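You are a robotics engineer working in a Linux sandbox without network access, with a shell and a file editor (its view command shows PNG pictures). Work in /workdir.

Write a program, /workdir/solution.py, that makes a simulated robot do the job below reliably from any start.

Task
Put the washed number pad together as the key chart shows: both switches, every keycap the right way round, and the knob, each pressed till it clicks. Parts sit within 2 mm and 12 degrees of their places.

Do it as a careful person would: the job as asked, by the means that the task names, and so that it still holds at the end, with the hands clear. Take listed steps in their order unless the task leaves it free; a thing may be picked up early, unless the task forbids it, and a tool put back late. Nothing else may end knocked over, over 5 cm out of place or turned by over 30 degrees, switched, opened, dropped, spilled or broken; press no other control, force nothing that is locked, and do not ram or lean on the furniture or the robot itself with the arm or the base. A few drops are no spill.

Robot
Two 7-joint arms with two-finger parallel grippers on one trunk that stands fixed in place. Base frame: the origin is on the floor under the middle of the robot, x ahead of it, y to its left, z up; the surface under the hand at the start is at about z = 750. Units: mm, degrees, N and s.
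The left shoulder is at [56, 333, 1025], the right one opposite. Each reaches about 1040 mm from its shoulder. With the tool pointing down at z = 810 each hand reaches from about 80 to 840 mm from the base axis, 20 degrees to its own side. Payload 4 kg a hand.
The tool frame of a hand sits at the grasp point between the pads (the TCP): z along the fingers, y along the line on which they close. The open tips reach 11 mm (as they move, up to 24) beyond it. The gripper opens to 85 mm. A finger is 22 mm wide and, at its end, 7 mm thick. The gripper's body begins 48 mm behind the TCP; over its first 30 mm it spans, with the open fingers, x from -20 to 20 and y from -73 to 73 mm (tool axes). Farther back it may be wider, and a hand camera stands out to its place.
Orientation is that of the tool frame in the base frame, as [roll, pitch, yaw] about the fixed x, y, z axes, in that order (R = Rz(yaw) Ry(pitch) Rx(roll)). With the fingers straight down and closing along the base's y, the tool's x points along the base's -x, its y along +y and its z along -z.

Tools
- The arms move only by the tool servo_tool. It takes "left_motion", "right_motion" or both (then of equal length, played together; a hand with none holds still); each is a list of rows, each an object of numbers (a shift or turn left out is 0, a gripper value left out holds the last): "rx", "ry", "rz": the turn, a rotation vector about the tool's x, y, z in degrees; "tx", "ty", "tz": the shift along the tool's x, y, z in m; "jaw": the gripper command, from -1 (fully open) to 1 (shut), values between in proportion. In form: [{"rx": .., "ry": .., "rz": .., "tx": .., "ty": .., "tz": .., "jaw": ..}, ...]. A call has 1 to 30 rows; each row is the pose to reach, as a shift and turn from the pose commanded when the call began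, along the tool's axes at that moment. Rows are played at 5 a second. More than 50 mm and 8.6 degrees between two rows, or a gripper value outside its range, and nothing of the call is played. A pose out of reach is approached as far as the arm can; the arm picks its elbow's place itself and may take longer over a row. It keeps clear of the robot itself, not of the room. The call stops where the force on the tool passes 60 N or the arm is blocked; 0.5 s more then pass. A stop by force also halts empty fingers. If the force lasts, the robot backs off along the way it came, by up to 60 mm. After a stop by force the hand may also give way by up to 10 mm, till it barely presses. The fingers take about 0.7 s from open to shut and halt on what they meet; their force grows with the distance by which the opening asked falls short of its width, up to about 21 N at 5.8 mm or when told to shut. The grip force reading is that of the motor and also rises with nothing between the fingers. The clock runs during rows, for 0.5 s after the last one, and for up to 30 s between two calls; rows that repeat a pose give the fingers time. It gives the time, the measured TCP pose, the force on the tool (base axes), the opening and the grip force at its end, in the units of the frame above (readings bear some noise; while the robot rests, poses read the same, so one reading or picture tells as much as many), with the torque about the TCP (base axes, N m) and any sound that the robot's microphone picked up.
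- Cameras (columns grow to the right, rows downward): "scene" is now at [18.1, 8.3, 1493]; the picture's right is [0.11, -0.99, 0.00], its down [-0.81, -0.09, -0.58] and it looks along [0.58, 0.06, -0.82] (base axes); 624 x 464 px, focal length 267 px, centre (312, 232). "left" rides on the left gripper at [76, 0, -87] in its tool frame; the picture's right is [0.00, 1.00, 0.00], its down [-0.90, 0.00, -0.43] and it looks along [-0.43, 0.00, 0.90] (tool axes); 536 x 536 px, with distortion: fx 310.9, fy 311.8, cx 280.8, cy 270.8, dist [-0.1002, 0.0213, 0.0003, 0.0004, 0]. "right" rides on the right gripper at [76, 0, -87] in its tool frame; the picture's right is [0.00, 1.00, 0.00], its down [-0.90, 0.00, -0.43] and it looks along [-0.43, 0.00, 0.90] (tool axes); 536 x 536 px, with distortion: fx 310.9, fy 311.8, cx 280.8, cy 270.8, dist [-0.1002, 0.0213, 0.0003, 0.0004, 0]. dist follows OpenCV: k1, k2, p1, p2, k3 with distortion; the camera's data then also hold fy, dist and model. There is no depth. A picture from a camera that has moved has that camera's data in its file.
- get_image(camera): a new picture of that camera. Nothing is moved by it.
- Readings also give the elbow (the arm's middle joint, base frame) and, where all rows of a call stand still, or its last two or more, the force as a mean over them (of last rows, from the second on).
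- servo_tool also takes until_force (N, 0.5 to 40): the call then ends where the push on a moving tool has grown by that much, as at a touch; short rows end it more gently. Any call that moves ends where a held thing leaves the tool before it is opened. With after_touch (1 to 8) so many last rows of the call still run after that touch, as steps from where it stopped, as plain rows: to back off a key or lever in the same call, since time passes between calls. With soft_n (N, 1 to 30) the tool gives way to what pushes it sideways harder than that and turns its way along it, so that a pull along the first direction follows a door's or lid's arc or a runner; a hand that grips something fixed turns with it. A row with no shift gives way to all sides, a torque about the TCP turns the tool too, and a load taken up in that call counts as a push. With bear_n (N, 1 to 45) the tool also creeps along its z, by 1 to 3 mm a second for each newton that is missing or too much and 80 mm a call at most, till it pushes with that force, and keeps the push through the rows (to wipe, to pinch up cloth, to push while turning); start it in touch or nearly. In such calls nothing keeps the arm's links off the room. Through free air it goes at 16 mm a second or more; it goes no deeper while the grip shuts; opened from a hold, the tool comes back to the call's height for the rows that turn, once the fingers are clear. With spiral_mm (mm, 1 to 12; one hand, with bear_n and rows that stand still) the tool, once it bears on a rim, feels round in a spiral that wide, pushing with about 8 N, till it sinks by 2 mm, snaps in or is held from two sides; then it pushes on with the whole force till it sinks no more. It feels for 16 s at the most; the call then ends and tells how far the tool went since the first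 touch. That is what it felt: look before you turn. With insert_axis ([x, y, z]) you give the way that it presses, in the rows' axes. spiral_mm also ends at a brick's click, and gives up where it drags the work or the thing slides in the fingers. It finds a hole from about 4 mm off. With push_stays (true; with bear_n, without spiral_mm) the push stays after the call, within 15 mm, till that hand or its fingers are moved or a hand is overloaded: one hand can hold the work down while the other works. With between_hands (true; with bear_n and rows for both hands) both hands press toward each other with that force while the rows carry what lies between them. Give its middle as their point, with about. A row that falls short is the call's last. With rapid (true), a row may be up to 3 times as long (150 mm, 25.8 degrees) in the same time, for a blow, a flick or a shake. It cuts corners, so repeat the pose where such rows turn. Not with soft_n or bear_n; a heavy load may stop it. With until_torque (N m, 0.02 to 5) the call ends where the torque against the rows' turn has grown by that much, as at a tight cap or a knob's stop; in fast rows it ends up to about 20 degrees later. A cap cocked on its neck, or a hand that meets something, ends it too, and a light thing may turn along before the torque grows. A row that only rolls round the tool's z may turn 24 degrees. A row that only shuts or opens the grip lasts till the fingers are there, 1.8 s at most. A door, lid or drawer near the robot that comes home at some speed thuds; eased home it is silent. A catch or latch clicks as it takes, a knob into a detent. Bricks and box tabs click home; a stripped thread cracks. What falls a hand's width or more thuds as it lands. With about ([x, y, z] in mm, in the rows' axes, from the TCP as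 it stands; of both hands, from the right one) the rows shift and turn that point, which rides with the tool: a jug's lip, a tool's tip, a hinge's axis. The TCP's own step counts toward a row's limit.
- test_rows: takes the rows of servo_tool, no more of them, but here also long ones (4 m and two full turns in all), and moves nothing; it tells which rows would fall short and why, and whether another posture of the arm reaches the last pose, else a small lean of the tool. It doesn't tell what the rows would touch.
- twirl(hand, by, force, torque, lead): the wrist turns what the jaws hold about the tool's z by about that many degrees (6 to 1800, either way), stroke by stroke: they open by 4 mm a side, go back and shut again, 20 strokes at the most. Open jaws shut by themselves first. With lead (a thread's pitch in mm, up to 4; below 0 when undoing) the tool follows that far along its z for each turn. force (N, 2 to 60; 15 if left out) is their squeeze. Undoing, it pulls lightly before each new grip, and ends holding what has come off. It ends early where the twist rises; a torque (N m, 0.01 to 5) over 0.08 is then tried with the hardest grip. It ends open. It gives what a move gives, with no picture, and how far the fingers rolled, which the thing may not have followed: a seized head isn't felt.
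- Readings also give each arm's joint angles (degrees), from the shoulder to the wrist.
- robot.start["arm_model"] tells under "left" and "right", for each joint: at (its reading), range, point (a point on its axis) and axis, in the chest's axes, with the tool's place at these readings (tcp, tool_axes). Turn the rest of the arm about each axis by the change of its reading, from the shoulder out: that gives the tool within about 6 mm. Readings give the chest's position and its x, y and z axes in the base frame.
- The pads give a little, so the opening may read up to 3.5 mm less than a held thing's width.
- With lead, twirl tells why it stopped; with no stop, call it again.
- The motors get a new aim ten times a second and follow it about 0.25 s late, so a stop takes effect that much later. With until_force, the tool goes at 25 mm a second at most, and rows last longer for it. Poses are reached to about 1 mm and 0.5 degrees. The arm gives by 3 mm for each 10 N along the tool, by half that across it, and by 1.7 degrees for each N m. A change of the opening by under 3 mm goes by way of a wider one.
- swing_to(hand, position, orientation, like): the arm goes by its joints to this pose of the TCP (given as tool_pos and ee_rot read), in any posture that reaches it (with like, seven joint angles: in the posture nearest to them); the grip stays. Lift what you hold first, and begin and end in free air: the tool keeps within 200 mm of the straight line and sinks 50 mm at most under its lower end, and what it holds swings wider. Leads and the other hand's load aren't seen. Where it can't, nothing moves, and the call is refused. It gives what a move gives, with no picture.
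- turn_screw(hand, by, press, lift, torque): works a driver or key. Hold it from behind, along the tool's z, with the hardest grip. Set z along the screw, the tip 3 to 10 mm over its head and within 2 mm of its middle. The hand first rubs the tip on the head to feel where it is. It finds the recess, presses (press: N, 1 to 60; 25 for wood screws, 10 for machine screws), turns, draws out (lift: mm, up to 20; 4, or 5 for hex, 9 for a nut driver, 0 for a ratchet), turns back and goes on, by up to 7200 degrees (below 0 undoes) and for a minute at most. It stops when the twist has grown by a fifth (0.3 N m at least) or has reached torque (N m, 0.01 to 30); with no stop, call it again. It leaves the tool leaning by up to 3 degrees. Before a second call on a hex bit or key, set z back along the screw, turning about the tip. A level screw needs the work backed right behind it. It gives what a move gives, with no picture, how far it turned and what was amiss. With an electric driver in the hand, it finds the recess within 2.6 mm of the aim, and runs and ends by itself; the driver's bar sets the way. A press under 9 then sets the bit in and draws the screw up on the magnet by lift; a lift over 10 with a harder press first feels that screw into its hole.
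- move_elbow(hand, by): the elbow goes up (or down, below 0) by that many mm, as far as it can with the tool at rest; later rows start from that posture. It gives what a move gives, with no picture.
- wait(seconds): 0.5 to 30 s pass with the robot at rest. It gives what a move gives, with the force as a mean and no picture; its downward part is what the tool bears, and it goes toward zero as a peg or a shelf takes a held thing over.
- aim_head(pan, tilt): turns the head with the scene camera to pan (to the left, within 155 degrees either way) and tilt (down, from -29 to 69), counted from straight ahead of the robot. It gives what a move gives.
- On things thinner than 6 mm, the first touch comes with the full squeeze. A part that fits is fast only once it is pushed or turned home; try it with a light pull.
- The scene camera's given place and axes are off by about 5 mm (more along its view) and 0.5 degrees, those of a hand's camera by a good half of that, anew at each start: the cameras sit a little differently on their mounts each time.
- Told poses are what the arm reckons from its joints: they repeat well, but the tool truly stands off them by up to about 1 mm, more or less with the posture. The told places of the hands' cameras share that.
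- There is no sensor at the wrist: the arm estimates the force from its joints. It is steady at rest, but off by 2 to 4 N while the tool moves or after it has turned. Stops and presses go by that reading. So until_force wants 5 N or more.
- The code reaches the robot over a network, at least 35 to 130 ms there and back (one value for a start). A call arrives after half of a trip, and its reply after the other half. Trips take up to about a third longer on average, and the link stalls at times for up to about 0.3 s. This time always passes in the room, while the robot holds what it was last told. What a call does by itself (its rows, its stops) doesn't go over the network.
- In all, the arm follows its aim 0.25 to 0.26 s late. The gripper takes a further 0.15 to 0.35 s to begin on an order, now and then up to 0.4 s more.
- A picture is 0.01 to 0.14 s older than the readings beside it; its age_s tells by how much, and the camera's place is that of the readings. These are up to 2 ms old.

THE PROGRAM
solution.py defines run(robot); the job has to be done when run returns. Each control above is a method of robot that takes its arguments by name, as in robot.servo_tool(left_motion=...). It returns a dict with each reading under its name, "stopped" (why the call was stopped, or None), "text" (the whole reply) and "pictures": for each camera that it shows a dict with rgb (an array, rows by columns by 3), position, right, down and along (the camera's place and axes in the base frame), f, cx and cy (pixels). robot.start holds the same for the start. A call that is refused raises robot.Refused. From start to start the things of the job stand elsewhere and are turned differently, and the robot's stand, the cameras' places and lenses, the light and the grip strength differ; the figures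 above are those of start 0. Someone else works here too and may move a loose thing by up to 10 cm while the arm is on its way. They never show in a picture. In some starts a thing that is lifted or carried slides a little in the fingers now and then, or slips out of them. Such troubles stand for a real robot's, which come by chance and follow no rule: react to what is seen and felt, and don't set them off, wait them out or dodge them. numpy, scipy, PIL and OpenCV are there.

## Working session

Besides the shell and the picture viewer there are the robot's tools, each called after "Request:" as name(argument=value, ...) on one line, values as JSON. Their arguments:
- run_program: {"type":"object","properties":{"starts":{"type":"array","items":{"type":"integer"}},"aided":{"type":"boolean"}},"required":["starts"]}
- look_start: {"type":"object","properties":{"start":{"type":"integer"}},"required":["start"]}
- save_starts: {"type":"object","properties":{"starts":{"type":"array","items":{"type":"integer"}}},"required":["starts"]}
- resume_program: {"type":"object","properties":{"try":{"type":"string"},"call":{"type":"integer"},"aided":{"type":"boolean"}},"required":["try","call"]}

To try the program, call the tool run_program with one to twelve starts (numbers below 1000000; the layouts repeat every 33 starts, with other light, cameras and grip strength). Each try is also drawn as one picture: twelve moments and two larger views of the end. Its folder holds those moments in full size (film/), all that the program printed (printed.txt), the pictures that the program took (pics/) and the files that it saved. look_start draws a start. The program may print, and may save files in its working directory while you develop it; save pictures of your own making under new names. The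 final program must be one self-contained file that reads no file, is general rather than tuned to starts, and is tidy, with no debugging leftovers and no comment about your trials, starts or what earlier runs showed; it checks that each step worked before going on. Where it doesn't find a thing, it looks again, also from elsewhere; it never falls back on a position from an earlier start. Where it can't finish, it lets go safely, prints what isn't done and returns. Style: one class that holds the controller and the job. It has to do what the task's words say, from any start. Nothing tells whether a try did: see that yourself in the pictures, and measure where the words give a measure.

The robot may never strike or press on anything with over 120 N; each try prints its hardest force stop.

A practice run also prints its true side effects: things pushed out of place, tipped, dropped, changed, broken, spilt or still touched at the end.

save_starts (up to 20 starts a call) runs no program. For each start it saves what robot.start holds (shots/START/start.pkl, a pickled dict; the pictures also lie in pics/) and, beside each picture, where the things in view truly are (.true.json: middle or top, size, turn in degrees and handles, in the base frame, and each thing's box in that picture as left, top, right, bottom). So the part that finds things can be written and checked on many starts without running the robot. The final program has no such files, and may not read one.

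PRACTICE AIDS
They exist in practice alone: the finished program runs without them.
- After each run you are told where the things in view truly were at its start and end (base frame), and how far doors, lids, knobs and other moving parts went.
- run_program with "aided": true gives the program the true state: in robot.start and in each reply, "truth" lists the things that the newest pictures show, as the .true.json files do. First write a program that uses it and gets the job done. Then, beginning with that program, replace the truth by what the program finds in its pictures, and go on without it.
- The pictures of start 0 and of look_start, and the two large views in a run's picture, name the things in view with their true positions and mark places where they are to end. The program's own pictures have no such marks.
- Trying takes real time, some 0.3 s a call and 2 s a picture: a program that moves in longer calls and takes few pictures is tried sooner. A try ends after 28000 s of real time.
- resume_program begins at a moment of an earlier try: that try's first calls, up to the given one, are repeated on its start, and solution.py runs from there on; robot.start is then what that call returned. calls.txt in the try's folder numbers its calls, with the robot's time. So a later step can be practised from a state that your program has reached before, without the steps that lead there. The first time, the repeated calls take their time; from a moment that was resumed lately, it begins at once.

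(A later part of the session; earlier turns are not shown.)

```bash
cd /workdir; sed -n 800,1200p solution.py
```

```text
class Setback(Exception):
    """A step did not work out and has to be begun anew."""


class Failure(Exception):
    """The job cannot be finished."""


class NumberPadJob:
    """Holds the controller and all that is known about the table, and does the job."""

    def __init__(self, robot):
        self.robot = robot
        self.state = dict(robot.start)
        self.mounts = dict.fromkeys(HANDS, NOMINAL_MOUNT)
        self.hand = "left"          # the hand at work; the other one is parked
        self.snaps = self.pops = 0  # how often a part was heard to click home, and to come loose
        self.snaps_counted = 0      # the clicks that are accounted for
        self.popped_at = None
        self.pad = self.chart = self.work_area = None
        self.loose = []             # the parts that lie about; their kind is None where it isn't known
        self.bare = set()           # places where the cloth was seen to be bare
        self.last_seen = {}
        self.failed_grips = []
        self.examined = []          # the spots that the present search has looked at
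        self.mislaid = []           # steps whose part has left the fingers without being seated
        self.tries, self.pad_tries = Counter(), Counter()
        self.done = []

    # ------------------------------------------------------------ moving

    def tool(self):
        turn = Rotation.from_euler("xyz", self.state[self.hand + "_ee_rot"], degrees=True)
        return pose(self.state[self.hand + "_tool_pos"], turn.as_rotvec(degrees=True))

    def opening(self):
        return self.state[self.hand + "_width"]

    def call(self, control, **arguments):
        """Works a control of the robot, and listens for clicks."""
        self.state.update(getattr(self.robot, control)(**arguments))
        heard = " ".join(line for line in self.state["text"].splitlines() if line.startswith("heard"))
        self.snaps += heard.count("snap")
        self.pops += heard.count("pop")
        if "pop" in heard:
            self.popped_at = self.tool() @ flat(0, 0, FINGERTIP)

    def servo(self, rows, **options):
        self.call("servo_tool", **{self.hand + "_motion": rows}, **options)

    def follow(self, poses, opening=None, **options):
        """Leads the tool through these poses; tells whether it got to the last one."""
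        start = self.tool()
        for first in range(0, len(poses), 20):
            part = poses[first:first + 20]
            rows = [row_of(inv(start) @ p) for p in part]
            if opening is not None:
                rows[0]["jaw"] = 1 - opening / 42.5
            self.servo(rows, **options)
            start = part[-1]
            if self.state["stopped"] or not alike(start, self.tool(), 8, 4):
                return False
        return True

    def line(self, start, goal, step):
        way = between(self.hand, start, goal, np.linspace(0, 1, 9))
        turn = max(np.linalg.norm(turn_of(inv(a) @ b)) for a, b in zip(way, way[1:]))
        n = int(max(np.linalg.norm((goal - start)[:3, 3]) / step, turn)) + 1
        return between(self.hand, start, goal, np.linspace(0, 1, n + 1)[1:])

    def move(self, goal, step=20, opening=None, **options):
        return self.follow(self.line(self.tool(), goal, step), opening, **options)

    def jaw(self, opening):
        self.servo([{"jaw": 1 - opening / 42.5}])

    def clearance(self, tool):
        """Above zero where the hand is clear of the table, and before, over or left of the chart."""
        balls, radii = apply(tool, HAND_BALLS[:, :3]), HAND_BALLS[:, 3]
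        above = (balls[:, 2] - radii).min() - TABLE - 34
        if self.chart is None:
            return above
        x, y, z = apply(inv(self.chart), np.vstack([balls, tool[:3, 3]])).T
        cos, sin = np.cos(np.radians(CHART_SLOPE)), np.sin(np.radians(CHART_SLOPE))
        before = np.maximum(z * cos - y * sin, z - CHART_SIZE[1] * sin)
        gaps = np.hypot(np.maximum(before, 0), np.maximum(-x - CHART_SIZE[0] / 2, 0))
        return min(above, (gaps - np.r_[radii, 18]).min() - 10)

    def margin(self, hand, tool, lift=0.0):
        """Above zero where the hand can take this pose, also when it is lifted from there."""
        return min(min(posture(hand, p)[1], self.clearance(p)) for p in (raised(tool, dz) for dz in {0.0, lift}))

    def way(self, start, goal, step):
        """Poses that lead from start to goal, round or over the chart where it stands between them."""
        least = min(0, self.margin(self.hand, start) - 3, self.margin(self.hand, goal) - 3)
        for strain, detour, shares in product((0, 25), DETOURS, ((0.15, 0.85), (0, 1), (0, 0.5), (0.5, 1))):
            corners = [pose(detour) @ p for p in between(self.hand, start, goal, shares) if any(detour)]
            poses = [p for a, b in zip([start] + corners, corners + [goal]) for p in self.line(a, b, step)]
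            if all(min(posture(self.hand, p)[1] + strain, self.clearance(p)) > least for p in poses):
                return poses
        raise Setback("no free way for the arm")

    def travel(self, goal, step=45, opening=None):
        return self.follow(self.way(self.tool(), goal, step) + [goal], opening)

    def rise(self, height=CARRY + 8):
        """Lifts the fingertips to this height, if they are lower."""
        lacking = height - lowest_tip(self.tool())
        return lacking < 1 or self.move(raised(self.tool(), lacking))

    def park(self):
        """Takes the hand up and aside, and brings the arm into its home posture."""
        side = HANDS[self.hand]
        home = hand_pose(400, 560 * side, 1060, 170 * side)
        self.rise()
        for _ in range(3):
            if self.tool()[2, 3] < ALOFT:
                self.travel(home)
        if self.tool()[2, 3] < ALOFT:
            raise Setback("the arm does not get out of the way")
        like = np.array([-34 * side, 14, 0, 88, 0, 78, 44])
        if apart(self.tool(), home) > 20 or abs(like - self.state[self.hand + "_joint angles"]).max() > 45:
            angles = Rotation.from_matrix(home[:3, :3]).as_euler("xyz", degrees=True)
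            self.call("swing_to", hand=self.hand, position=home[:3, 3].tolist(), orientation=angles.tolist(),
                      like=like.tolist())
        if apart(self.tool(), home) > 20:
            raise Setback("the arm does not get out of the way")

    def use(self, hand):
        if hand != self.hand:
            self.park()
            self.hand = hand

    # ------------------------------------------------------------ looking

    def picture(self, camera):
        self.call("get_image", camera=camera)
        return self.state["pictures"][camera]

    def view(self):
        return view_of(self.picture(self.hand), self.tool(), self.mounts[self.hand], self.opening())

    def aim(self, target, distance, hands=HANDS, facing=None, opening=None, slant=(0, 0)):
        """Brings a hand camera over a point, or beside it by `slant` times its height; tells whether it could."""
        options, ahead = [], distance * (0.4 if any(slant) else 0.15)
        for hand, yaw, tilt in product(hands, range(0, 360, 30), (-40, -25, -10, 3, 20)):
            tool = hand_pose(*target, yaw, tilt) @ pose((ahead, 0, -distance) - NOMINAL_MOUNT[:3, 3])
            eye = (tool @ NOMINAL_MOUNT)[:3, 3] - target
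            cost = 90 * np.linalg.norm(eye[:2] / eye[2] - slant) + 30 * (hand != self.hand)
            cost += abs(wrap(yaw - (yaw_of(self.tool() @ DOWN) if facing is None else facing))) / 8 * (not any(slant))
            if self.margin(hand, tool) > 0:
                options.append((cost, hand, tool))
        if not options:
            return False
        _, hand, tool = min(options, key=lambda o: o[0])
        self.use(hand)
        self.rise()
        return self.travel(tool, opening=opening)

    def side_views(self, target, distance):
        for slant in ((-0.25, 0.4), (-0.25, -0.4))[::HANDS[self.hand]]:
            if self.aim(target, distance, opening=85, slant=slant):
                yield self.view()

    def overview(self):
        """Finds the chart and gives the likely places of the pad, from the head's camera."""
        for self.hand in sorted(HANDS, key=lambda hand: hand == self.hand):
            self.park()
        for pan, tilt in ((-8, 52), (-25, 46), (12, 58)):
            self.call("aim_head", pan=pan, tilt=tilt)
            view = view_of(self.picture("scene"))
            chart, pads = find_chart(view), find_pads(view)
            if chart is not None and pads:
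                self.chart = chart
                return pads
        raise Setback("the pad or the chart is not in sight")

    def pad_model(self, *further_steps):
        model, done = [case_solid(), shaft_solid()], self.done + list(further_steps)
        if ("knob", "knob") in done:
            model[1] = placed(solid_of("knob"), flat(*SITES["knob"], habit_of("knob").seat))
        for key in CHART:
            if ("switch", key) in done or ("switch", key) not in SWITCH_STEPS:
                model.append(placed(solid_of("switch", True), flat(*SITES[key], habit_of("switch").seat)))
            if (key, key) in done:
                cap = placed(solid_of(key), flat(*SITES[key], habit_of(key).seat))
                tint = "cream" if key in PALE_KEYS else "blue" if key == "Enter" else "grey"
                model[-1] = model[-1] + [(corners, tint + shade) for corners, shade in cap]
        return model

    def fit_pad(self, view, guess, held=None):
        """Updates the pad's pose from a picture; tells whether the pad showed near the guess."""
        model, level = self.pad_model(), 3 + len(self.done) / 2
        if held:
            model.append([(corners, "skip") for corners, _ in placed(solid_of(held.kind), inv(guess) @ held.pose)])
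        for _ in range(4):
            found = fit(view, model, guess, (4, 4, 1, 0, 0, 3), (2, 2, 1, 0, 0), tile=24, fine=3, level=level)
            moved, guess = np.abs(apply(inv(guess) @ found.pose, rect(60, 90, 0)) - rect(60, 90, 0)).max(), found.pose
            if moved < 0.7:
                break
        if found.misfit > 0.42 or found.shown < 0.15 or abs(guess[2, 3] - TABLE - PLATE) > 4:
            return False
        self.pad = guess
        return True

    def spot_pad(self, view):
        """Looks for the pad all over a picture; tells whether it showed."""
        def has_keys(found):
            light, dark = ("slider", "roof") if len(self.done) < 12 else ("creamtop", "greytop")
            return found.colours.get(light, DARK)[0] > 1.4 * max(found.colours.get(dark, DARK)[0], 20)

        fits = [fit(view, self.pad_model(), guess @ flat(0, 0, 0, yaw), (8, 8, 0, 0, 0, 8), (8, 8, 6, 6, 4, 3, 2, 2),
                    tile=96, fine=1, level=3 + len(self.done) / 2, even=100)
                for guess in find_pads(view) for yaw in (0, 180)]
        fits = sorted((f for f in fits if f.shown > 0.5 and f.misfit < 0.55 and has_keys(f)), key=lambda f: f.misfit)
        return any(self.fit_pad(view, f.pose) for f in fits[:2])

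    def find_pad(self, hands=HANDS):
        def shows(guess):
            return self.aim(guess[:3, 3], 340, hands) and self.spot_pad(self.view())

        if not (shows(self.pad) or any(map(shows, self.overview()))):
            raise Setback("the pad is not in sight")

    def get_bearings(self):
        """Looks the table over with both hands, and learns from their fingers where their cameras sit."""
        self.pad, views = self.overview()[0], []
        for hand, side in HANDS.items():
            shots = []
            for x, y in ((-90, 250), (90, 230), (60, 30), (-90, 60)):
                if self.aim(self.pad[:3, 3] + (x, y * side, -PLATE), 320, [hand], 180, 85):
                    shots.append((self.picture(hand), self.tool()))
            pictures = [picture for picture, _ in shots] + [self.robot.start["pictures"][hand]]
            self.mounts[hand], plainness = mount_of(pictures)
            if plainness < 0.1:
                raise Setback("a hand camera does not show its fingers")
            views += [view_of(picture, tool, self.mounts[hand], 85) for picture, tool in shots]
        views.sort(key=lambda view: apart(view.camera, self.pad))
        if not any(self.spot_pad(view) for view in views[:3]):
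            self.find_pad()
        for view in views:
            self.take_in(view)
        places = [part.pose[:2, 3] for part in self.loose if part.kind] + [*apply(self.pad, rect(200, 200, 0))[:, :2]]
        self.work_area = cv2.convexHull(np.float32(places))

    def unexplained(self, view, point=(0, 0, 0)):
        """The picture with the pad masked, and all known parts but the one at this point."""
        pad = [subdivided(rect(*PAD_SIZE, z)) for z in (0, -PLATE)]
        pad += [rect(*size_of(kind)[:2], top_of(kind), *SITES[site]) for kind, site in self.done]
        parts = [corners_of(part.kind, part.pose) for part in self.loose
                 if part.kind and np.linalg.norm(middle_of(part) - point) > 12]
        known = cv2.dilate(outline(view, parts + [apply(self.pad, np.vstack(pad))]), disc(5))
        return SimpleNamespace(**{**vars(view), "free": view.free * (1 - known)})

    def take_in(self, view, closely=False):
        """Updates the loose parts from a picture; `closely` also finds those that touch other things."""
        eye = view.camera[:3, 3]
        points = patch((*np.round(eye[:2], -1), TABLE + 7), round(1.15 * (eye[2] - TABLE), -1), 1)
        odd, shown = oddness(view, points)
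        bare = cv2.erode((shown & (cv2.blur(odd, (5, 5)) < 0.12)).astype(np.uint8), disc(57), borderValue=0)
        self.bare |= set(map(tuple, points[::10, ::10, :2][bare[::10, ::10] > 0]))
        gone = cv2.erode((shown & (odd < 0.08)).astype(np.uint8), disc(9), borderValue=0)
        for part in list(self.loose):
            col, row = np.clip(middle_of(part) - points[0, 0], 0, len(points) - 1)[:2].astype(int)
            if gone[row, col]:
                self.forget(part)
        for i in spots(odd, shown):
            self.take_in_spot(view, points[i])
        if closely:
            self.fit_pad(view, self.pad)
            for i in spots(oddness(self.unexplained(view), points, 0.4)[0], shown):
                self.take_in_spot(view, points[i])

    def take_in_spot(self, view, point):
        sight = view.camera[:3, 3] - point
        distance = sight @ sight / sight[2]
        if gap_to(point + np.outer((0, 9), sight) / sight[2], self.pad, PAD_SIZE).min() < 2:
            return
        at_chart = gap_to(point, self.chart @ flat(0, 150, 0), (CHART_SIZE[0], 300)) < 8
        if at_chart or np.hypot(*sight[:2]) > 1.12 * sight[2]:
            return
        known = [part for part in self.loose if np.hypot(*(middle_of(part) - point)[:2]) < 14]
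        if any(part.distance < 1.1 * distance and part.kind for part in known):
            return
        part = upright_part(self.unexplained(view, point), point)
        if not part or part.shown < 0.6:
            if any(other.kind or other.distance < distance for other in known):
                return
            part = SimpleNamespace(kind=None, pose=flat(*point[:2], TABLE))
            part.faint = foreignness(view, "switch", part.pose) < 0.12
        part.distance = distance
        self.forget(*(other for other in self.loose if apart(other.pose, part.pose) < (12 if other.kind else 15)))
        self.loose.append(part)

    def forget(self, *parts):
        self.last_seen.update((part.kind, part.pose) for part in parts if part.kind not in dict(self.mislaid))
        self.loose = [part for part in self.loose if not any(part is other for other in parts)]

    # ------------------------------------------------------------ planning

    def site(self, site, height=0.0):
        return self.pad @ flat(*SITES[site], height)

    def boxes_round(self, place):
        """The pad, what stands on it and the other loose parts near a place, as (pose of the top, size)."""
        boxes = [(self.site(site, top_of(kind)), size_of(kind)) for kind, site in self.done if kind != "switch"]
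        boxes += [(self.site(site, height), (width, width))
                  for site in SITES for height, width in ((6.6, 15), (10.1, 4.2))]
        boxes += [(flat(*middle_of(part)[:2], TABLE + 18, yaw_of(part.pose)), size_of(part.kind))
                  for part in self.loose if part.kind and apart(part.pose, place) > 1]
        return [box for box in boxes if apart(box[0], place) < 70] + [(self.pad, PAD_SIZE)]

    def grips(self, part, site, dodges=((0, 0),)):
        """The ways to pick up an upright part, the best first; `direct` ones also reach its site."""
        place, habit, boxes, found = part.pose, habit_of(part.kind), self.boxes_round(part.pose), []
        sides = range(0, 360, 30 if part.kind == "knob" else 90)
        for hand, side, (skew, shift), tilt in product(HANDS, sides, dodges, TILTS):
            tip = place @ flat(0, 0, habit.grip - min(abs(tilt) / 7, 2.2), side + skew)
            tool = fingers_at(apply(tip, (shift, 0, 0)), yaw_of(tip), tilt, 0 if shift else 5)
            margin = self.margin(hand, tool, 45)
            if margin < 0 or overshoots(shift, tilt):
                continue
            width = np.ptp(corners_of(part.kind, inv(tool) @ place)[:, 1])
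            room = room_for(tool, width, width + 9, boxes)
            cost = self.cost(hand, tool, margin, room) + abs(tilt) + abs(shift) + abs(skew) / 2 + width / 5
            for yaw in {"switch": (0, 180), "knob": (side - 90, side + 90)}.get(part.kind, [0]):
                held = inv(tool) @ place @ flat(0, 0, 0, yaw)
                at_site = -1 if skew else self.margin(hand, self.site(site) @ inv(held), 25)
                turn = abs(posture(hand, self.site(site) @ inv(held))[0] - posture(hand, tool)[0])
                found.append(SimpleNamespace(hand=hand, tool=tool, held=held, room=room, opening=width + 9,
                                             widths=(width - 4 - abs(skew) / 3, width + 1), direct=at_site > 0,
                                             cost=cost + turn / 100 + (30 / (at_site + 3) if at_site > 0 else 60)))
        if len(dodges) == 1 and not any(grip.room > 2 for grip in found):
            found += self.grips(part, site, ((0, 6), (0, -6), (15, 0), (-15, 0), (30, 0), (-30, 0), (45, 0)))
        return sorted(found, key=lambda grip: grip.cost)

    def rolling_grips(self, part):
        """The ways to pick up a toppled part, each with the attitude into which it can then be rolled."""
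        middle, found = flat(*middle_of(part)[:2], TABLE + 2), []
        level_axis = min(part.pose[:3, :2].T, key=lambda axis: abs(axis[2]))
        heading, boxes = np.degrees(np.arctan2(level_axis[1], level_axis[0])), self.boxes_round(middle)
        for hand, side, tilt, shift in product(HANDS, range(0, 360, 30), TILTS, (0, 8, -8)):
            tip = middle @ flat(0, 0, 0, heading + side)
            tool = fingers_at(apply(tip, (shift, 0, 0)), yaw_of(tip), tilt, 0 if shift else 5)
            held, margin = inv(tool) @ part.pose, self.margin(hand, tool, 45)
            if margin < 0 or overshoots(shift, tilt):
                continue
            width, rolls = np.ptp(corners_of(part.kind, held)[:, 1]), side % 90 == 0 and abs(held[1, 2]) < 0.3
            attitude = min((hand_pose(0, 0, 0, 0, end) @ held for end in (TILTS if rolls else [tilt])), key=lean_of)
            cost = self.cost(hand, tool, margin, room_for(tool, width, width + 12, boxes))
            cost += 20 * (side % 90 > 0) + 2 * abs(shift) + lean_of(attitude) - lean_of(part.pose) + 90
            found.append(SimpleNamespace(hand=hand, tool=tool, held=held, opening=width + 12, widths=(7, width + 4),
                                         attitude=attitude, cost=cost))
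        return sorted(found, key=lambda grip: grip.cost)

    def pad_grips(self, kind, place, play):
        """The ways to take a part off the pad, with the fingertips as low as the things round it allow."""
        boxes, found = self.boxes_round(place), []
        for hand, side, tilt in product(HANDS, range(0, 360, 45), TILTS):
            for height, shift in product((3, 7.2, 11.2, 17.3), (0, 4, -4, 8, -8)):
                tip = flat(*place[:2, 3], self.pad[2, 3] + height, yaw_of(place) + side)
                tool = fingers_at(apply(tip, (shift, 0, 0)), yaw_of(tip), tilt, 5)
                held, margin = inv(tool) @ place, self.margin(hand, tool, 45)
                if margin < 0:
                    break
                opening = np.ptp(corners_of(kind, held)[:, 1]) + play
                if room_for(tool, 14, opening, boxes) > 0.3 and not overshoots(shift, tilt):
                    cost = self.cost(hand, tool, margin) + abs(tilt) + abs(shift) + 8 * max(height, 10) + opening / 2
                    cost += 3 * height + 15 * (side % 90 > 0)
                    found.append(SimpleNamespace(hand=hand, tool=tool, held=held, opening=opening,
                                                 widths=(5, opening - 1), cost=cost))
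                    break
        return sorted(found, key=lambda grip: grip.cost)

    def cost(self, hand, tool, margin, room=np.inf):
        """What speaks against a grip: a change of hands, little margin, little room, and having failed before."""
        failures = sum(1 + alike(tool, failed, 15, 20) for failed in self.failed_grips
                       if apart(tool, failed) < 20 and abs(tool[:3, 1] @ failed[:3, 1]) > 0.93)
        tightness = 8 * max(0, 5 - room) + 60 * max(0, 1 - room)
        return 6 * (hand != self.hand) + 30 / (margin + 3) + tightness + 18 * failures

    # ------------------------------------------------------------ handling parts

    def hover(self, grips):
        """Brings a hand over the best of these grips."""
        if not grips:
            raise Setback("out of reach")
        self.use(grips[0].hand)
        self.rise()
        if not self.travel(raised(grips[0].tool, 45), opening=grips[0].opening + 5):
            self.failed_grips.append(grips[0].tool)
            raise Setback("the hand does not get there")
        return grips[0]

    def approach(self, part, site):
        """Brings the hand over an upright part and measures it from there, till place and plan agree."""
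        for _ in range(4):
            self.forget(part)
            planned = self.hover(self.grips(part, site))
            view = self.view()
            self.take_in(view, closely=gap_to(part.pose[:3, 3], self.pad, PAD_SIZE) < 25)
```

```bash
cd /workdir; sed -n 1200,1640p solution.py
```

```text
            self.take_in(view, closely=gap_to(part.pose[:3, 3], self.pad, PAD_SIZE) < 25)
            self.take_in_spot(view, middle_of(part))
            seen = [other for other in self.loose if other.kind == part.kind]
            if not seen:
                break
            before, part = part, min(seen, key=lambda other: apart(other.pose, part.pose))
            if apart(before.pose, part.pose) < 12 and part.distance < CLOSE + 90:
                for grip in self.grips(part, site):
                    at_hand = grip.hand == self.hand and alike(self.tool(), grip.tool, 70, 25)
                    if at_hand and grip.cost < planned.cost + 15:
                        return part, grip
        self.failed_grips.append(planned.tool)
        raise Setback("not where it was seen")

    def settle(self, goal):
        """Comes down on a pose in steps, each taking up the error of the last; tells whether the way was free."""
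        unloaded = self.state[self.hand + "_wrist_force"][2]
        return all(self.move(raised(goal, height)) and self.state[self.hand + "_wrist_force"][2] < unloaded + 6
                   for height in (7, 3, 0))

    def pick(self, grip):
        """Grips a part; gives its pose in the tool's frame."""
        self.failed_grips.append(grip.tool)
        self.move(raised(grip.tool, 16), opening=grip.opening)
        if not self.settle(grip.tool) or self.tool()[2, 3] > grip.tool[2, 3] + 2:
            raise Setback("something is under the fingers")
        if self.tool()[2, 3] > grip.tool[2, 3] + 0.8:
            self.move(grip.tool)
        self.jaw(0)
        if not grip.widths[0] < self.opening() < grip.widths[1]:
            raise Setback("not gripped")
        self.failed_grips.pop()
        held = grip.held.copy()
        held[[0, 2], 3] = (inv(self.tool()) @ grip.tool @ grip.held)[[0, 2], 3]
        return held

    def carry(self, kind, held, goal):
        """Takes the held part to a pose over the table or the pad."""
        lift = CARRY - corners_of(kind, self.tool() @ held)[:, 2].min()
        arrived = (lift < 3 or self.move(raised(self.tool(), lift), 15)) and self.travel(goal @ inv(held), 30)
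        self.last_seen[kind] = self.tool() @ held
        if self.opening() < 5 or not arrived:
            raise Setback("lost on the way")

    def in_hand(self, view, kind, held):
        """Measures the held part: its pose, or None where it has slid in the fingers."""
        guess = self.tool() @ held
        along = np.cross(self.tool()[:3, 1], (0, 0, 1))
        fits = [fit(view, [solid_of(kind)], pose(along * slid) @ guess, (1.5, 1.5, 0, 0, 0, 0), tile=8)
                for slid in ([0] if kind in CHART else range(-8, 9, 2))]
        part = min(fits, key=lambda f: f.misfit + 0.1 * (apart(f.pose, guess) > 1.5))
        if apart(part.pose, guess) > 1.7 or kind in CHART and not shows_cap(view, kind, guess):
            return None
        return part.pose

    def set_down(self, kind, held, site, attitude=np.eye(4)):
        """Puts the held part on a bare place of the table, where it is easy to take up again."""
        now, rest = self.tool() @ held, resting(kind, attitude)
        rest = raised(rest, max(0, 1.5 - lowest_tip(rest @ inv(held))))
        places = np.array([(*p, TABLE) for p in self.bare if cv2.pointPolygonTest(self.work_area, p, True) > 0])
        room = np.min([gap_to(places, self.pad, PAD_SIZE) - 10]
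                      + [gap_to(places, part.pose, size_of(part.kind)) for part in self.loose], 0)
        far = np.linalg.norm(places - now[:3, 3], axis=1) + np.linalg.norm(places - self.pad[:3, 3], axis=1)
        far, options = far + 40 * np.maximum(42 - room, 0), []
        for _ in range(25):
            place = places[far.argmin()]
            for yaw in (0, 90, -90, 180):
                level = flat(*place, yaw_of(self.pad) + yaw)
                if self.margin(self.hand, level @ rest @ inv(held), 45) > 3:
                    part = SimpleNamespace(kind=kind, pose=level @ rest)
                    if lean_of(rest) < 45:
                        part.pose = flat(*place, yaw_of(part.pose))
                    grips = self.grips(part, site) if lean_of(rest) < 45 else self.rolling_grips(part)
                    options += [(far.min() / 15 + grip.cost, level @ rest) for grip in grips[:1]]
            if any(cost < far.min() / 15 + 35 for cost, _ in options):
                break
            far[np.linalg.norm(places - place, axis=1) < 35] += 2000
        if not options:
            raise Setback("no bare place on the table")
        goal = min(options, key=lambda o: o[0])[1]
        self.carry(kind, held, raised(goal, max(CARRY, corners_of(kind, now)[:, 2].min()) - TABLE))
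        self.move(raised(goal, 16) @ inv(held))
        self.move(goal @ inv(held), 3, until_force=7)
        self.jaw(self.opening() + 12)
        self.rise()

    def deliver(self, kind, held, site):
        """Takes the held part to its site and lets it go there; tells whether it did."""
        habit, width, just_found = habit_of(kind), self.opening(), False
        for _ in range(3):
            over = self.site(site, CARRY - TABLE - PLATE)
            if self.margin(self.hand, over @ inv(held)) < -3:
                return False
            self.carry(kind, held, over)
            view = self.view()
            seen = self.in_hand(view, kind, held)
            if seen is None or abs(self.opening() - width) > 0.9:
                return False
            if not self.fit_pad(view, self.pad, SimpleNamespace(kind=kind, pose=seen)) and not just_found:
                self.find_pad([self.hand])
                just_found = True
            elif apart(self.site(site), over) < 8:
                break
        else:
            return False
        held = inv(self.tool()) @ seen
        goal = self.site(site) @ inv(held)
        goal = raised(goal, habit.release or self.pad[2, 3] + top_of(kind) + 1.1 - lowest_tip(goal))
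        if not self.settle(raised(goal, {"switch": 3, "knob": 7}.get(kind, 0))):
            return False
        if habit.release:
            self.move(goal, 2)
            if self.tool()[2, 3] > goal[2, 3] + 1.3:
                self.servo([{}] * 3, bear_n=8, spiral_mm=3)
        elif self.in_hand(self.view(), kind, held) is None:
            return False
        self.jaw(self.opening() + (3.5 if kind == "switch" else 6))
        return True

    def sits(self, view, key):
        """Whether a keycap lies level and the right way round on its switch."""
        return shows_cap(view, key, self.site(key, habit_of(key).seat + 0.7))

    def skew_of(self, view, key):
        """By how much a keycap that lies on its switch is turned, where that is worth putting right."""
        place = self.site(key, habit_of(key).seat + 0.7)
        cap = fit(view, [solid_of(key)], place, (1, 1, 0, 0, 0, 10), (1.5, 1, 1, 0, 0, 0, 0), level=10)
        skew = np.clip(yaw_of(inv(place) @ cap.pose), -12, 12)
        return skew if abs(skew) > 2.2 else 0.0

    def press(self, kind, site, force, skew=0.0):
        """Presses on the middle of a part with the shut fingers; a skew is first turned out under a light touch."""
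        top, options = self.site(site, top_of(kind)), []
        # A cap that is level with its neighbours is pressed with the fingertips' edge, which keeps off them.
        lean = 12 * ((kind, site) in self.done and kind in CHART)
        for hand, side, tilt in product(HANDS, range(0, 360, 90), (0, 12, -12, 18, -18, 25, -25, -32)):
            tool = fingers_at(top[:3, 3], yaw_of(top) + side, tilt, 9.5)
            if self.margin(hand, tool, 20) > 0:
                turn = np.linalg.norm(turn_of(inv(self.tool()) @ tool))
                options.append((abs(abs(tilt) - lean) + turn / 8 + 40 * (hand != self.hand), hand, tool))
        if not options:
            raise Setback("out of reach")
        _, hand, tool = min(options, key=lambda o: o[0])
        self.use(hand)
        # The arm gives way outward under a load, so it pushes a little toward its shoulder.
        inward = (SHOULDER * (1, HANDS[hand], 1) - tool[:3, 3]) * (1, 1, 0)
        way = 0.22 * inward / np.linalg.norm(inward) + (0, 0, -0.975)
        clear = self.pad[2, 3] + 25
        tool = top @ flat(0, 0, 0, skew) @ inv(top) @ tool
        self.rise(clear if alike(self.tool(), tool, 45, 20) else CARRY + 8)
        if not self.travel(raised(tool, clear - lowest_tip(tool)), 20, opening=0):
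            raise Setback("the hand does not get there")
        self.move(pose(-way * (3.5 if kind in CHART else 6)) @ tool)
        if self.opening() > 3:
            self.jaw(0)
        if skew:
            turns = np.outer((0, 0, 0, 0, 0.4, 0.8, 1, 1), -skew * tool[2, :3])
            self.servo([row_of(pose(turn=turn)) for turn in turns], bear_n=5, insert_axis=(way @ tool[:3, :3]).tolist(),
                       about=apply(inv(tool), top[:3, 3]).tolist())
        way = way @ self.tool()[:3, :3]
        self.servo([{}] * 8, bear_n=force, insert_axis=way.tolist())
        self.servo([row_of(pose(-way * (0.8 * force + 9) * share)) for share in (0.5, 1)])

    def seat(self, kind, site, skew=0.0):
        """Presses a part that lies on its site till it has clicked."""
        for extra in (0, 6, 12):
            if self.snaps == self.snaps_counted:
                self.press(kind, site, habit_of(kind).force + extra, 0 if extra else skew)
        if self.snaps == self.snaps_counted:
            raise Setback("no click")
        self.mislaid.remove((kind, site))
        self.done.append((kind, site))

    def mount_part(self, part, site):
        """One go at a step: it ends with the part seated, or put down where it is easier to take."""
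        part, grip = self.approach(part, site)
        held, self.snaps_counted = self.pick(grip), self.snaps
        self.forget(part)
        self.mislaid.append((part.kind, site))
        if not (grip.direct and self.deliver(part.kind, held, site)):
            self.set_down(part.kind, held, site)
        elif part.kind not in CHART:
            self.seat(part.kind, site)
        elif self.sits(view := self.view(), site):
            self.seat(part.kind, site, self.skew_of(view, site))

    # ------------------------------------------------------------ setting things right

    def take_off_pad(self, kind, held, site):
        self.move(raised(self.tool(), 6), 2)
        self.rise(CARRY + 20)
        self.set_down(kind, held, site)

    def uncover(self, site):
        """Takes the keycap off a switch again, and first the later ones that leave the fingers no room."""
        while (site, site) in self.done:
            for key in (site, self.done[-1][1]):
                index = self.done.index((key, key))
                del self.done[index]
                grips = self.pad_grips(key, self.site(key, habit_of(key).seat), 9)
                self.done.insert(index, (key, key))
                if grips and lowest_tip(grips[0].tool) < self.pad[2, 3] + top_of(key):
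                    held = self.pick(self.hover(grips))
                    self.mislaid.append(self.done.pop(index))
                    self.take_off_pad(key, held, key)
                    break
            else:
                raise Failure(f"the switch under {site} has come loose")

    def secure(self):
        """Where seated parts were heard to come loose, presses round that place till as many have clicked again."""
        def remoteness(step):
            kind, site = step
            distance = gap_to(self.popped_at[:3, 3], self.site(site), size_of(site))
            if kind != site and (site, site) in self.done:
                return 22 + 3 * max(distance, 0) + 80 * pressed.count(step)
            return (distance if distance > 0 else 8) + 40 * pressed.count(step)

        pressed = []
        for _ in range(70):
            if self.snaps - self.pops >= len(self.done):
                self.snaps_counted = self.snaps
                return
            kind, site = step = min(self.done, key=remoteness)
            if kind == "switch":
                self.uncover(site)
            pops = self.pops
            self.press(kind, site, habit_of(kind).force + 2 + 5 * min(pressed.count(step), 2))
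            pressed = pressed + [step] if pops == self.pops else []
        raise Failure("a part has come loose and does not click again")

    def surplus(self, kind):
        """How many more parts of this kind are known to stand on the table than are still needed."""
        needed = sum(step[0] == kind for steps in self.steps_left() for step in steps)
        return sum(part.kind == kind for part in self.loose) - needed

    def examine(self, spot, kind):
        """Looks at a spot on the table from two sides; gives the part of this kind that lies there, or None."""
        def here():
            return [other for other in self.loose if apart(other.pose, spot.pose) < (12 if other.kind else 18)]

        self.forget(spot)
        views = list(self.side_views(middle_of(spot), 175))
        for view in views:
            self.take_in(view, closely=True)
        read = any(other.kind in CHART and (other.likeness > 0.85 or not self.surplus(other.kind)) for other in here())
        if read or not here() or not views:
            return next((other for other in here() if other.kind == kind), None)
        point = middle_of(min(here(), key=lambda other: apart(other.pose, spot.pose)))
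        views = [self.unexplained(view, point) for view in views]
        part = lying_part(views, point, kind, self.last_seen.get(kind, self.pad))
        foreign = np.mean([foreignness(view, kind, part.pose) for view in views])
        if part.misfit > min(0.1 + 1.4 * foreign, 0.8 if kind in CHART else 0.55):
            return None
        self.forget(*here())
        self.loose.append(part)
        return part

    def search_table(self, place, kind, site):
        """Looks for a part round a place, and rolls it back if it has toppled; tells whether it is there."""
        def remoteness(spot):
            examined = sum(apart(spot.pose, other) < 10 for other in self.examined)
            outside = -cv2.pointPolygonTest(self.work_area, spot.pose[:2, 3].tolist(), True)
            promise = 60 * (spot.kind == kind) - 80 * (not spot.kind and spot.faint)
            return max(apart(spot.pose, place), outside + 40) + 100 * examined - promise

        if self.aim((*place[:2, 3], TABLE), 260, facing=180 + 30 * (self.tries[kind, site] % 3), opening=85):
            self.take_in(self.view(), closely=True)
        suspects = [spot for spot in self.loose if spot.kind == kind or self.surplus(spot.kind) > 0]
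        for spot in sorted(suspects, key=remoteness)[:3]:
            if remoteness(spot) > 170:
                break
            sure = kind in CHART and spot.kind == kind and spot.misfit < 0.3
            part = spot if sure else self.examine(spot, kind)
            self.examined += [spot.pose] * (1 if part else 2)
            if part and lean_of(part.pose) > 1:
                self.forget(part)
                grip = self.hover(self.rolling_grips(part))
                self.set_down(kind, self.pick(grip), site, grip.attitude)
                self.examined.clear()
                return True
            if part and self.surplus(kind) >= 0:
                self.mislaid.remove((kind, site))
                self.examined.clear()
                return True
        return False

    def strangest(self, views, points, *steps):
        """The point on the pad that looks least as it should after these further steps, and how much so."""
        model, points = self.pad_model(*steps), apply(self.pad, points)
        score = np.prod([sample(view, points, strangeness(view, model, self.pad)) for view in views], 0)
        return points.reshape(-1, 3)[score.argmax()], score.max() ** (1 / len(views))

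    def look_over_pad(self, kind, site):
        """Where on the pad a part may lie, how far off that may be, and how plain the signs of it are."""
        views = [view for view in self.side_views(self.pad[:3, 3], 220) if self.fit_pad(view, self.pad)]
        if not views:
            self.find_pad()
            raise Setback("the pad has moved")
        xs, ys = (np.arange(-length / 2, length / 2 + 1, 2) for length in PAD_SIZE)
        point, signs = self.strangest(views, np.vstack([grid(xs, ys, z) for z in (5, 10, 15, 20)]))
        place, play = flat(*point[:2], self.pad[2, 3] + 17, yaw_of(self.pad)), (20, 14, 9, 4)[self.pad_tries[site] % 4]
        if play < 10 and apart(place, self.site(site)) < 5:
            place = self.site(site, 17)
        if kind in CHART:
            on_site = any(self.sits(view, kind) for view in views)
            for height in (0, 6.7, 10.1, 16.2):
                face = flat(*point[:2], self.pad[2, 3] + height + size_of(kind)[2])
                seen = read_legend(views[0], face, [kind], 16)[0][2]
                if sum(shows_cap(view, kind, seen) for view in views) > 1:
                    place, play, signs = seen, 7, signs + 0.05
        else:
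            middle = patch((*SITES[site], top_of(kind) - 2), 2, 2)
            on_site = self.strangest(views, middle, (kind, site))[1] < 0.6 * self.strangest(views, middle)[1] - 0.03
        return SimpleNamespace(place=place, play=play, on_site=on_site, signs=max(signs, on_site))

    def search(self, kind, site):
        """Looks for a part where it was last seen, on the pad and all over the table, and puts it right."""
        last = self.last_seen.get(kind, self.pad)
        places = [pose((x, y, 0)) @ self.pad for y in (-330, -110, 110, 330) for x in (-110, 110)]
        places = [last] + sorted(places, key=lambda place: apart(place, last))
        if gap_to(last[:3, 3], self.pad, PAD_SIZE) > 5 and self.search_table(places.pop(0), kind, site):
            return
        stray = self.look_over_pad(kind, site)
        if stray.signs > 0.11:
            places = places[:0 if stray.signs > 0.22 else 1 + 4 * self.pad_tries[site]]
        if any(self.search_table(place, kind, site) for place in places):
            return
        self.examined.clear()
        self.tries[kind, site] += len(places) // 2
        if stray.signs < 0.06:
            raise Setback("not found")
        self.pad_tries[site] += 1
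        if stray.on_site and self.pad_tries[site] % 3:
            self.seat(kind, site)
        else:
            self.take_off_pad(kind, self.pick(self.hover(self.pad_grips(kind, stray.place, stray.play))), site)

    def let_go(self):
        """Lowers what the fingers hold till it touches, opens them and lifts them clear."""
        if self.opening() > 1.5 and self.state[self.hand + "_finger_force"] > 5:
            if lowest_tip(self.tool()) > CARRY:
                self.move(raised(self.tool(), TABLE + 4 - lowest_tip(self.tool())), 4, until_force=7)
            self.jaw(self.opening() + 8)
        self.rise()

    # ------------------------------------------------------------ the whole job

    def steps_left(self):
        """The steps that are not done, stage by stage."""
        return [steps for stage in STAGES if (steps := [step for step in stage if step not in self.done])]

    def advance(self):
        """Does the next thing that is due."""
        def effort(option):
            step, part = option
            cost = min([grip.cost for grip in self.grips(part, step[1])] + [500])
            return cost + 20 * part.misfit - 30 * (step in self.tries)

        if self.work_area is None:
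            self.get_bearings()
        if not self.mislaid:
            self.secure()
        if not self.steps_left():
            return
        steps = self.mislaid or self.steps_left()[0]
        options = [(step, part) for step in steps for part in self.loose if part.kind == step[0] and not self.mislaid]
        step, part = min(options, key=effort, default=(steps[-1], None))
        self.tries[step] += 1
        if self.tries[step] > 20:
            raise Failure(f"no success with the part '{step[0]}'")
        if part:
            self.mount_part(part, step[1])
        else:
            self.mislaid = self.mislaid or [step]
            self.search(*step)

    def inspect(self):
        """Compares the keycaps on the finished pad with the chart."""
        unseen = list(CHART)
        for view in self.side_views(self.pad[:3, 3], 190):
            if self.fit_pad(view, self.pad):
                unseen = [key for key in unseen if not shows_cap(view, key, self.site(key, habit_of(key).seat))]
        if unseen:
            print("Clicked home, but not recognised in the last look:", ", ".join(unseen))

    def attempt(self, action):
        """Tells whether an action went through without a setback."""
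        try:
            action()
        except (Setback, self.robot.Refused, np.linalg.LinAlgError, cv2.error) as setback:
            print("Setback:", setback)
            return False
        return True

    def run(self):
        setbacks = 0
        try:
            while self.steps_left() or self.snaps - self.pops < len(self.done):
                if not self.attempt(self.advance):
                    self.attempt(self.let_go)
                    setbacks += 8 if self.work_area is None else 1
                if setbacks > 40:
                    raise Failure("too many setbacks")
            self.attempt(self.inspect)
            print("All parts have clicked home.")
        except Failure as reason:
            left = [site if kind == site else f"{kind} under {site}" for kind, site in sum(self.steps_left(), [])]
            print(f"Stopped: {reason}. Not mounted:", ", ".join(left) or "nothing")
        finally:
            self.attempt(self.let_go)
            self.attempt(self.park)


def run(robot):
    NumberPadJob(robot).run()
```

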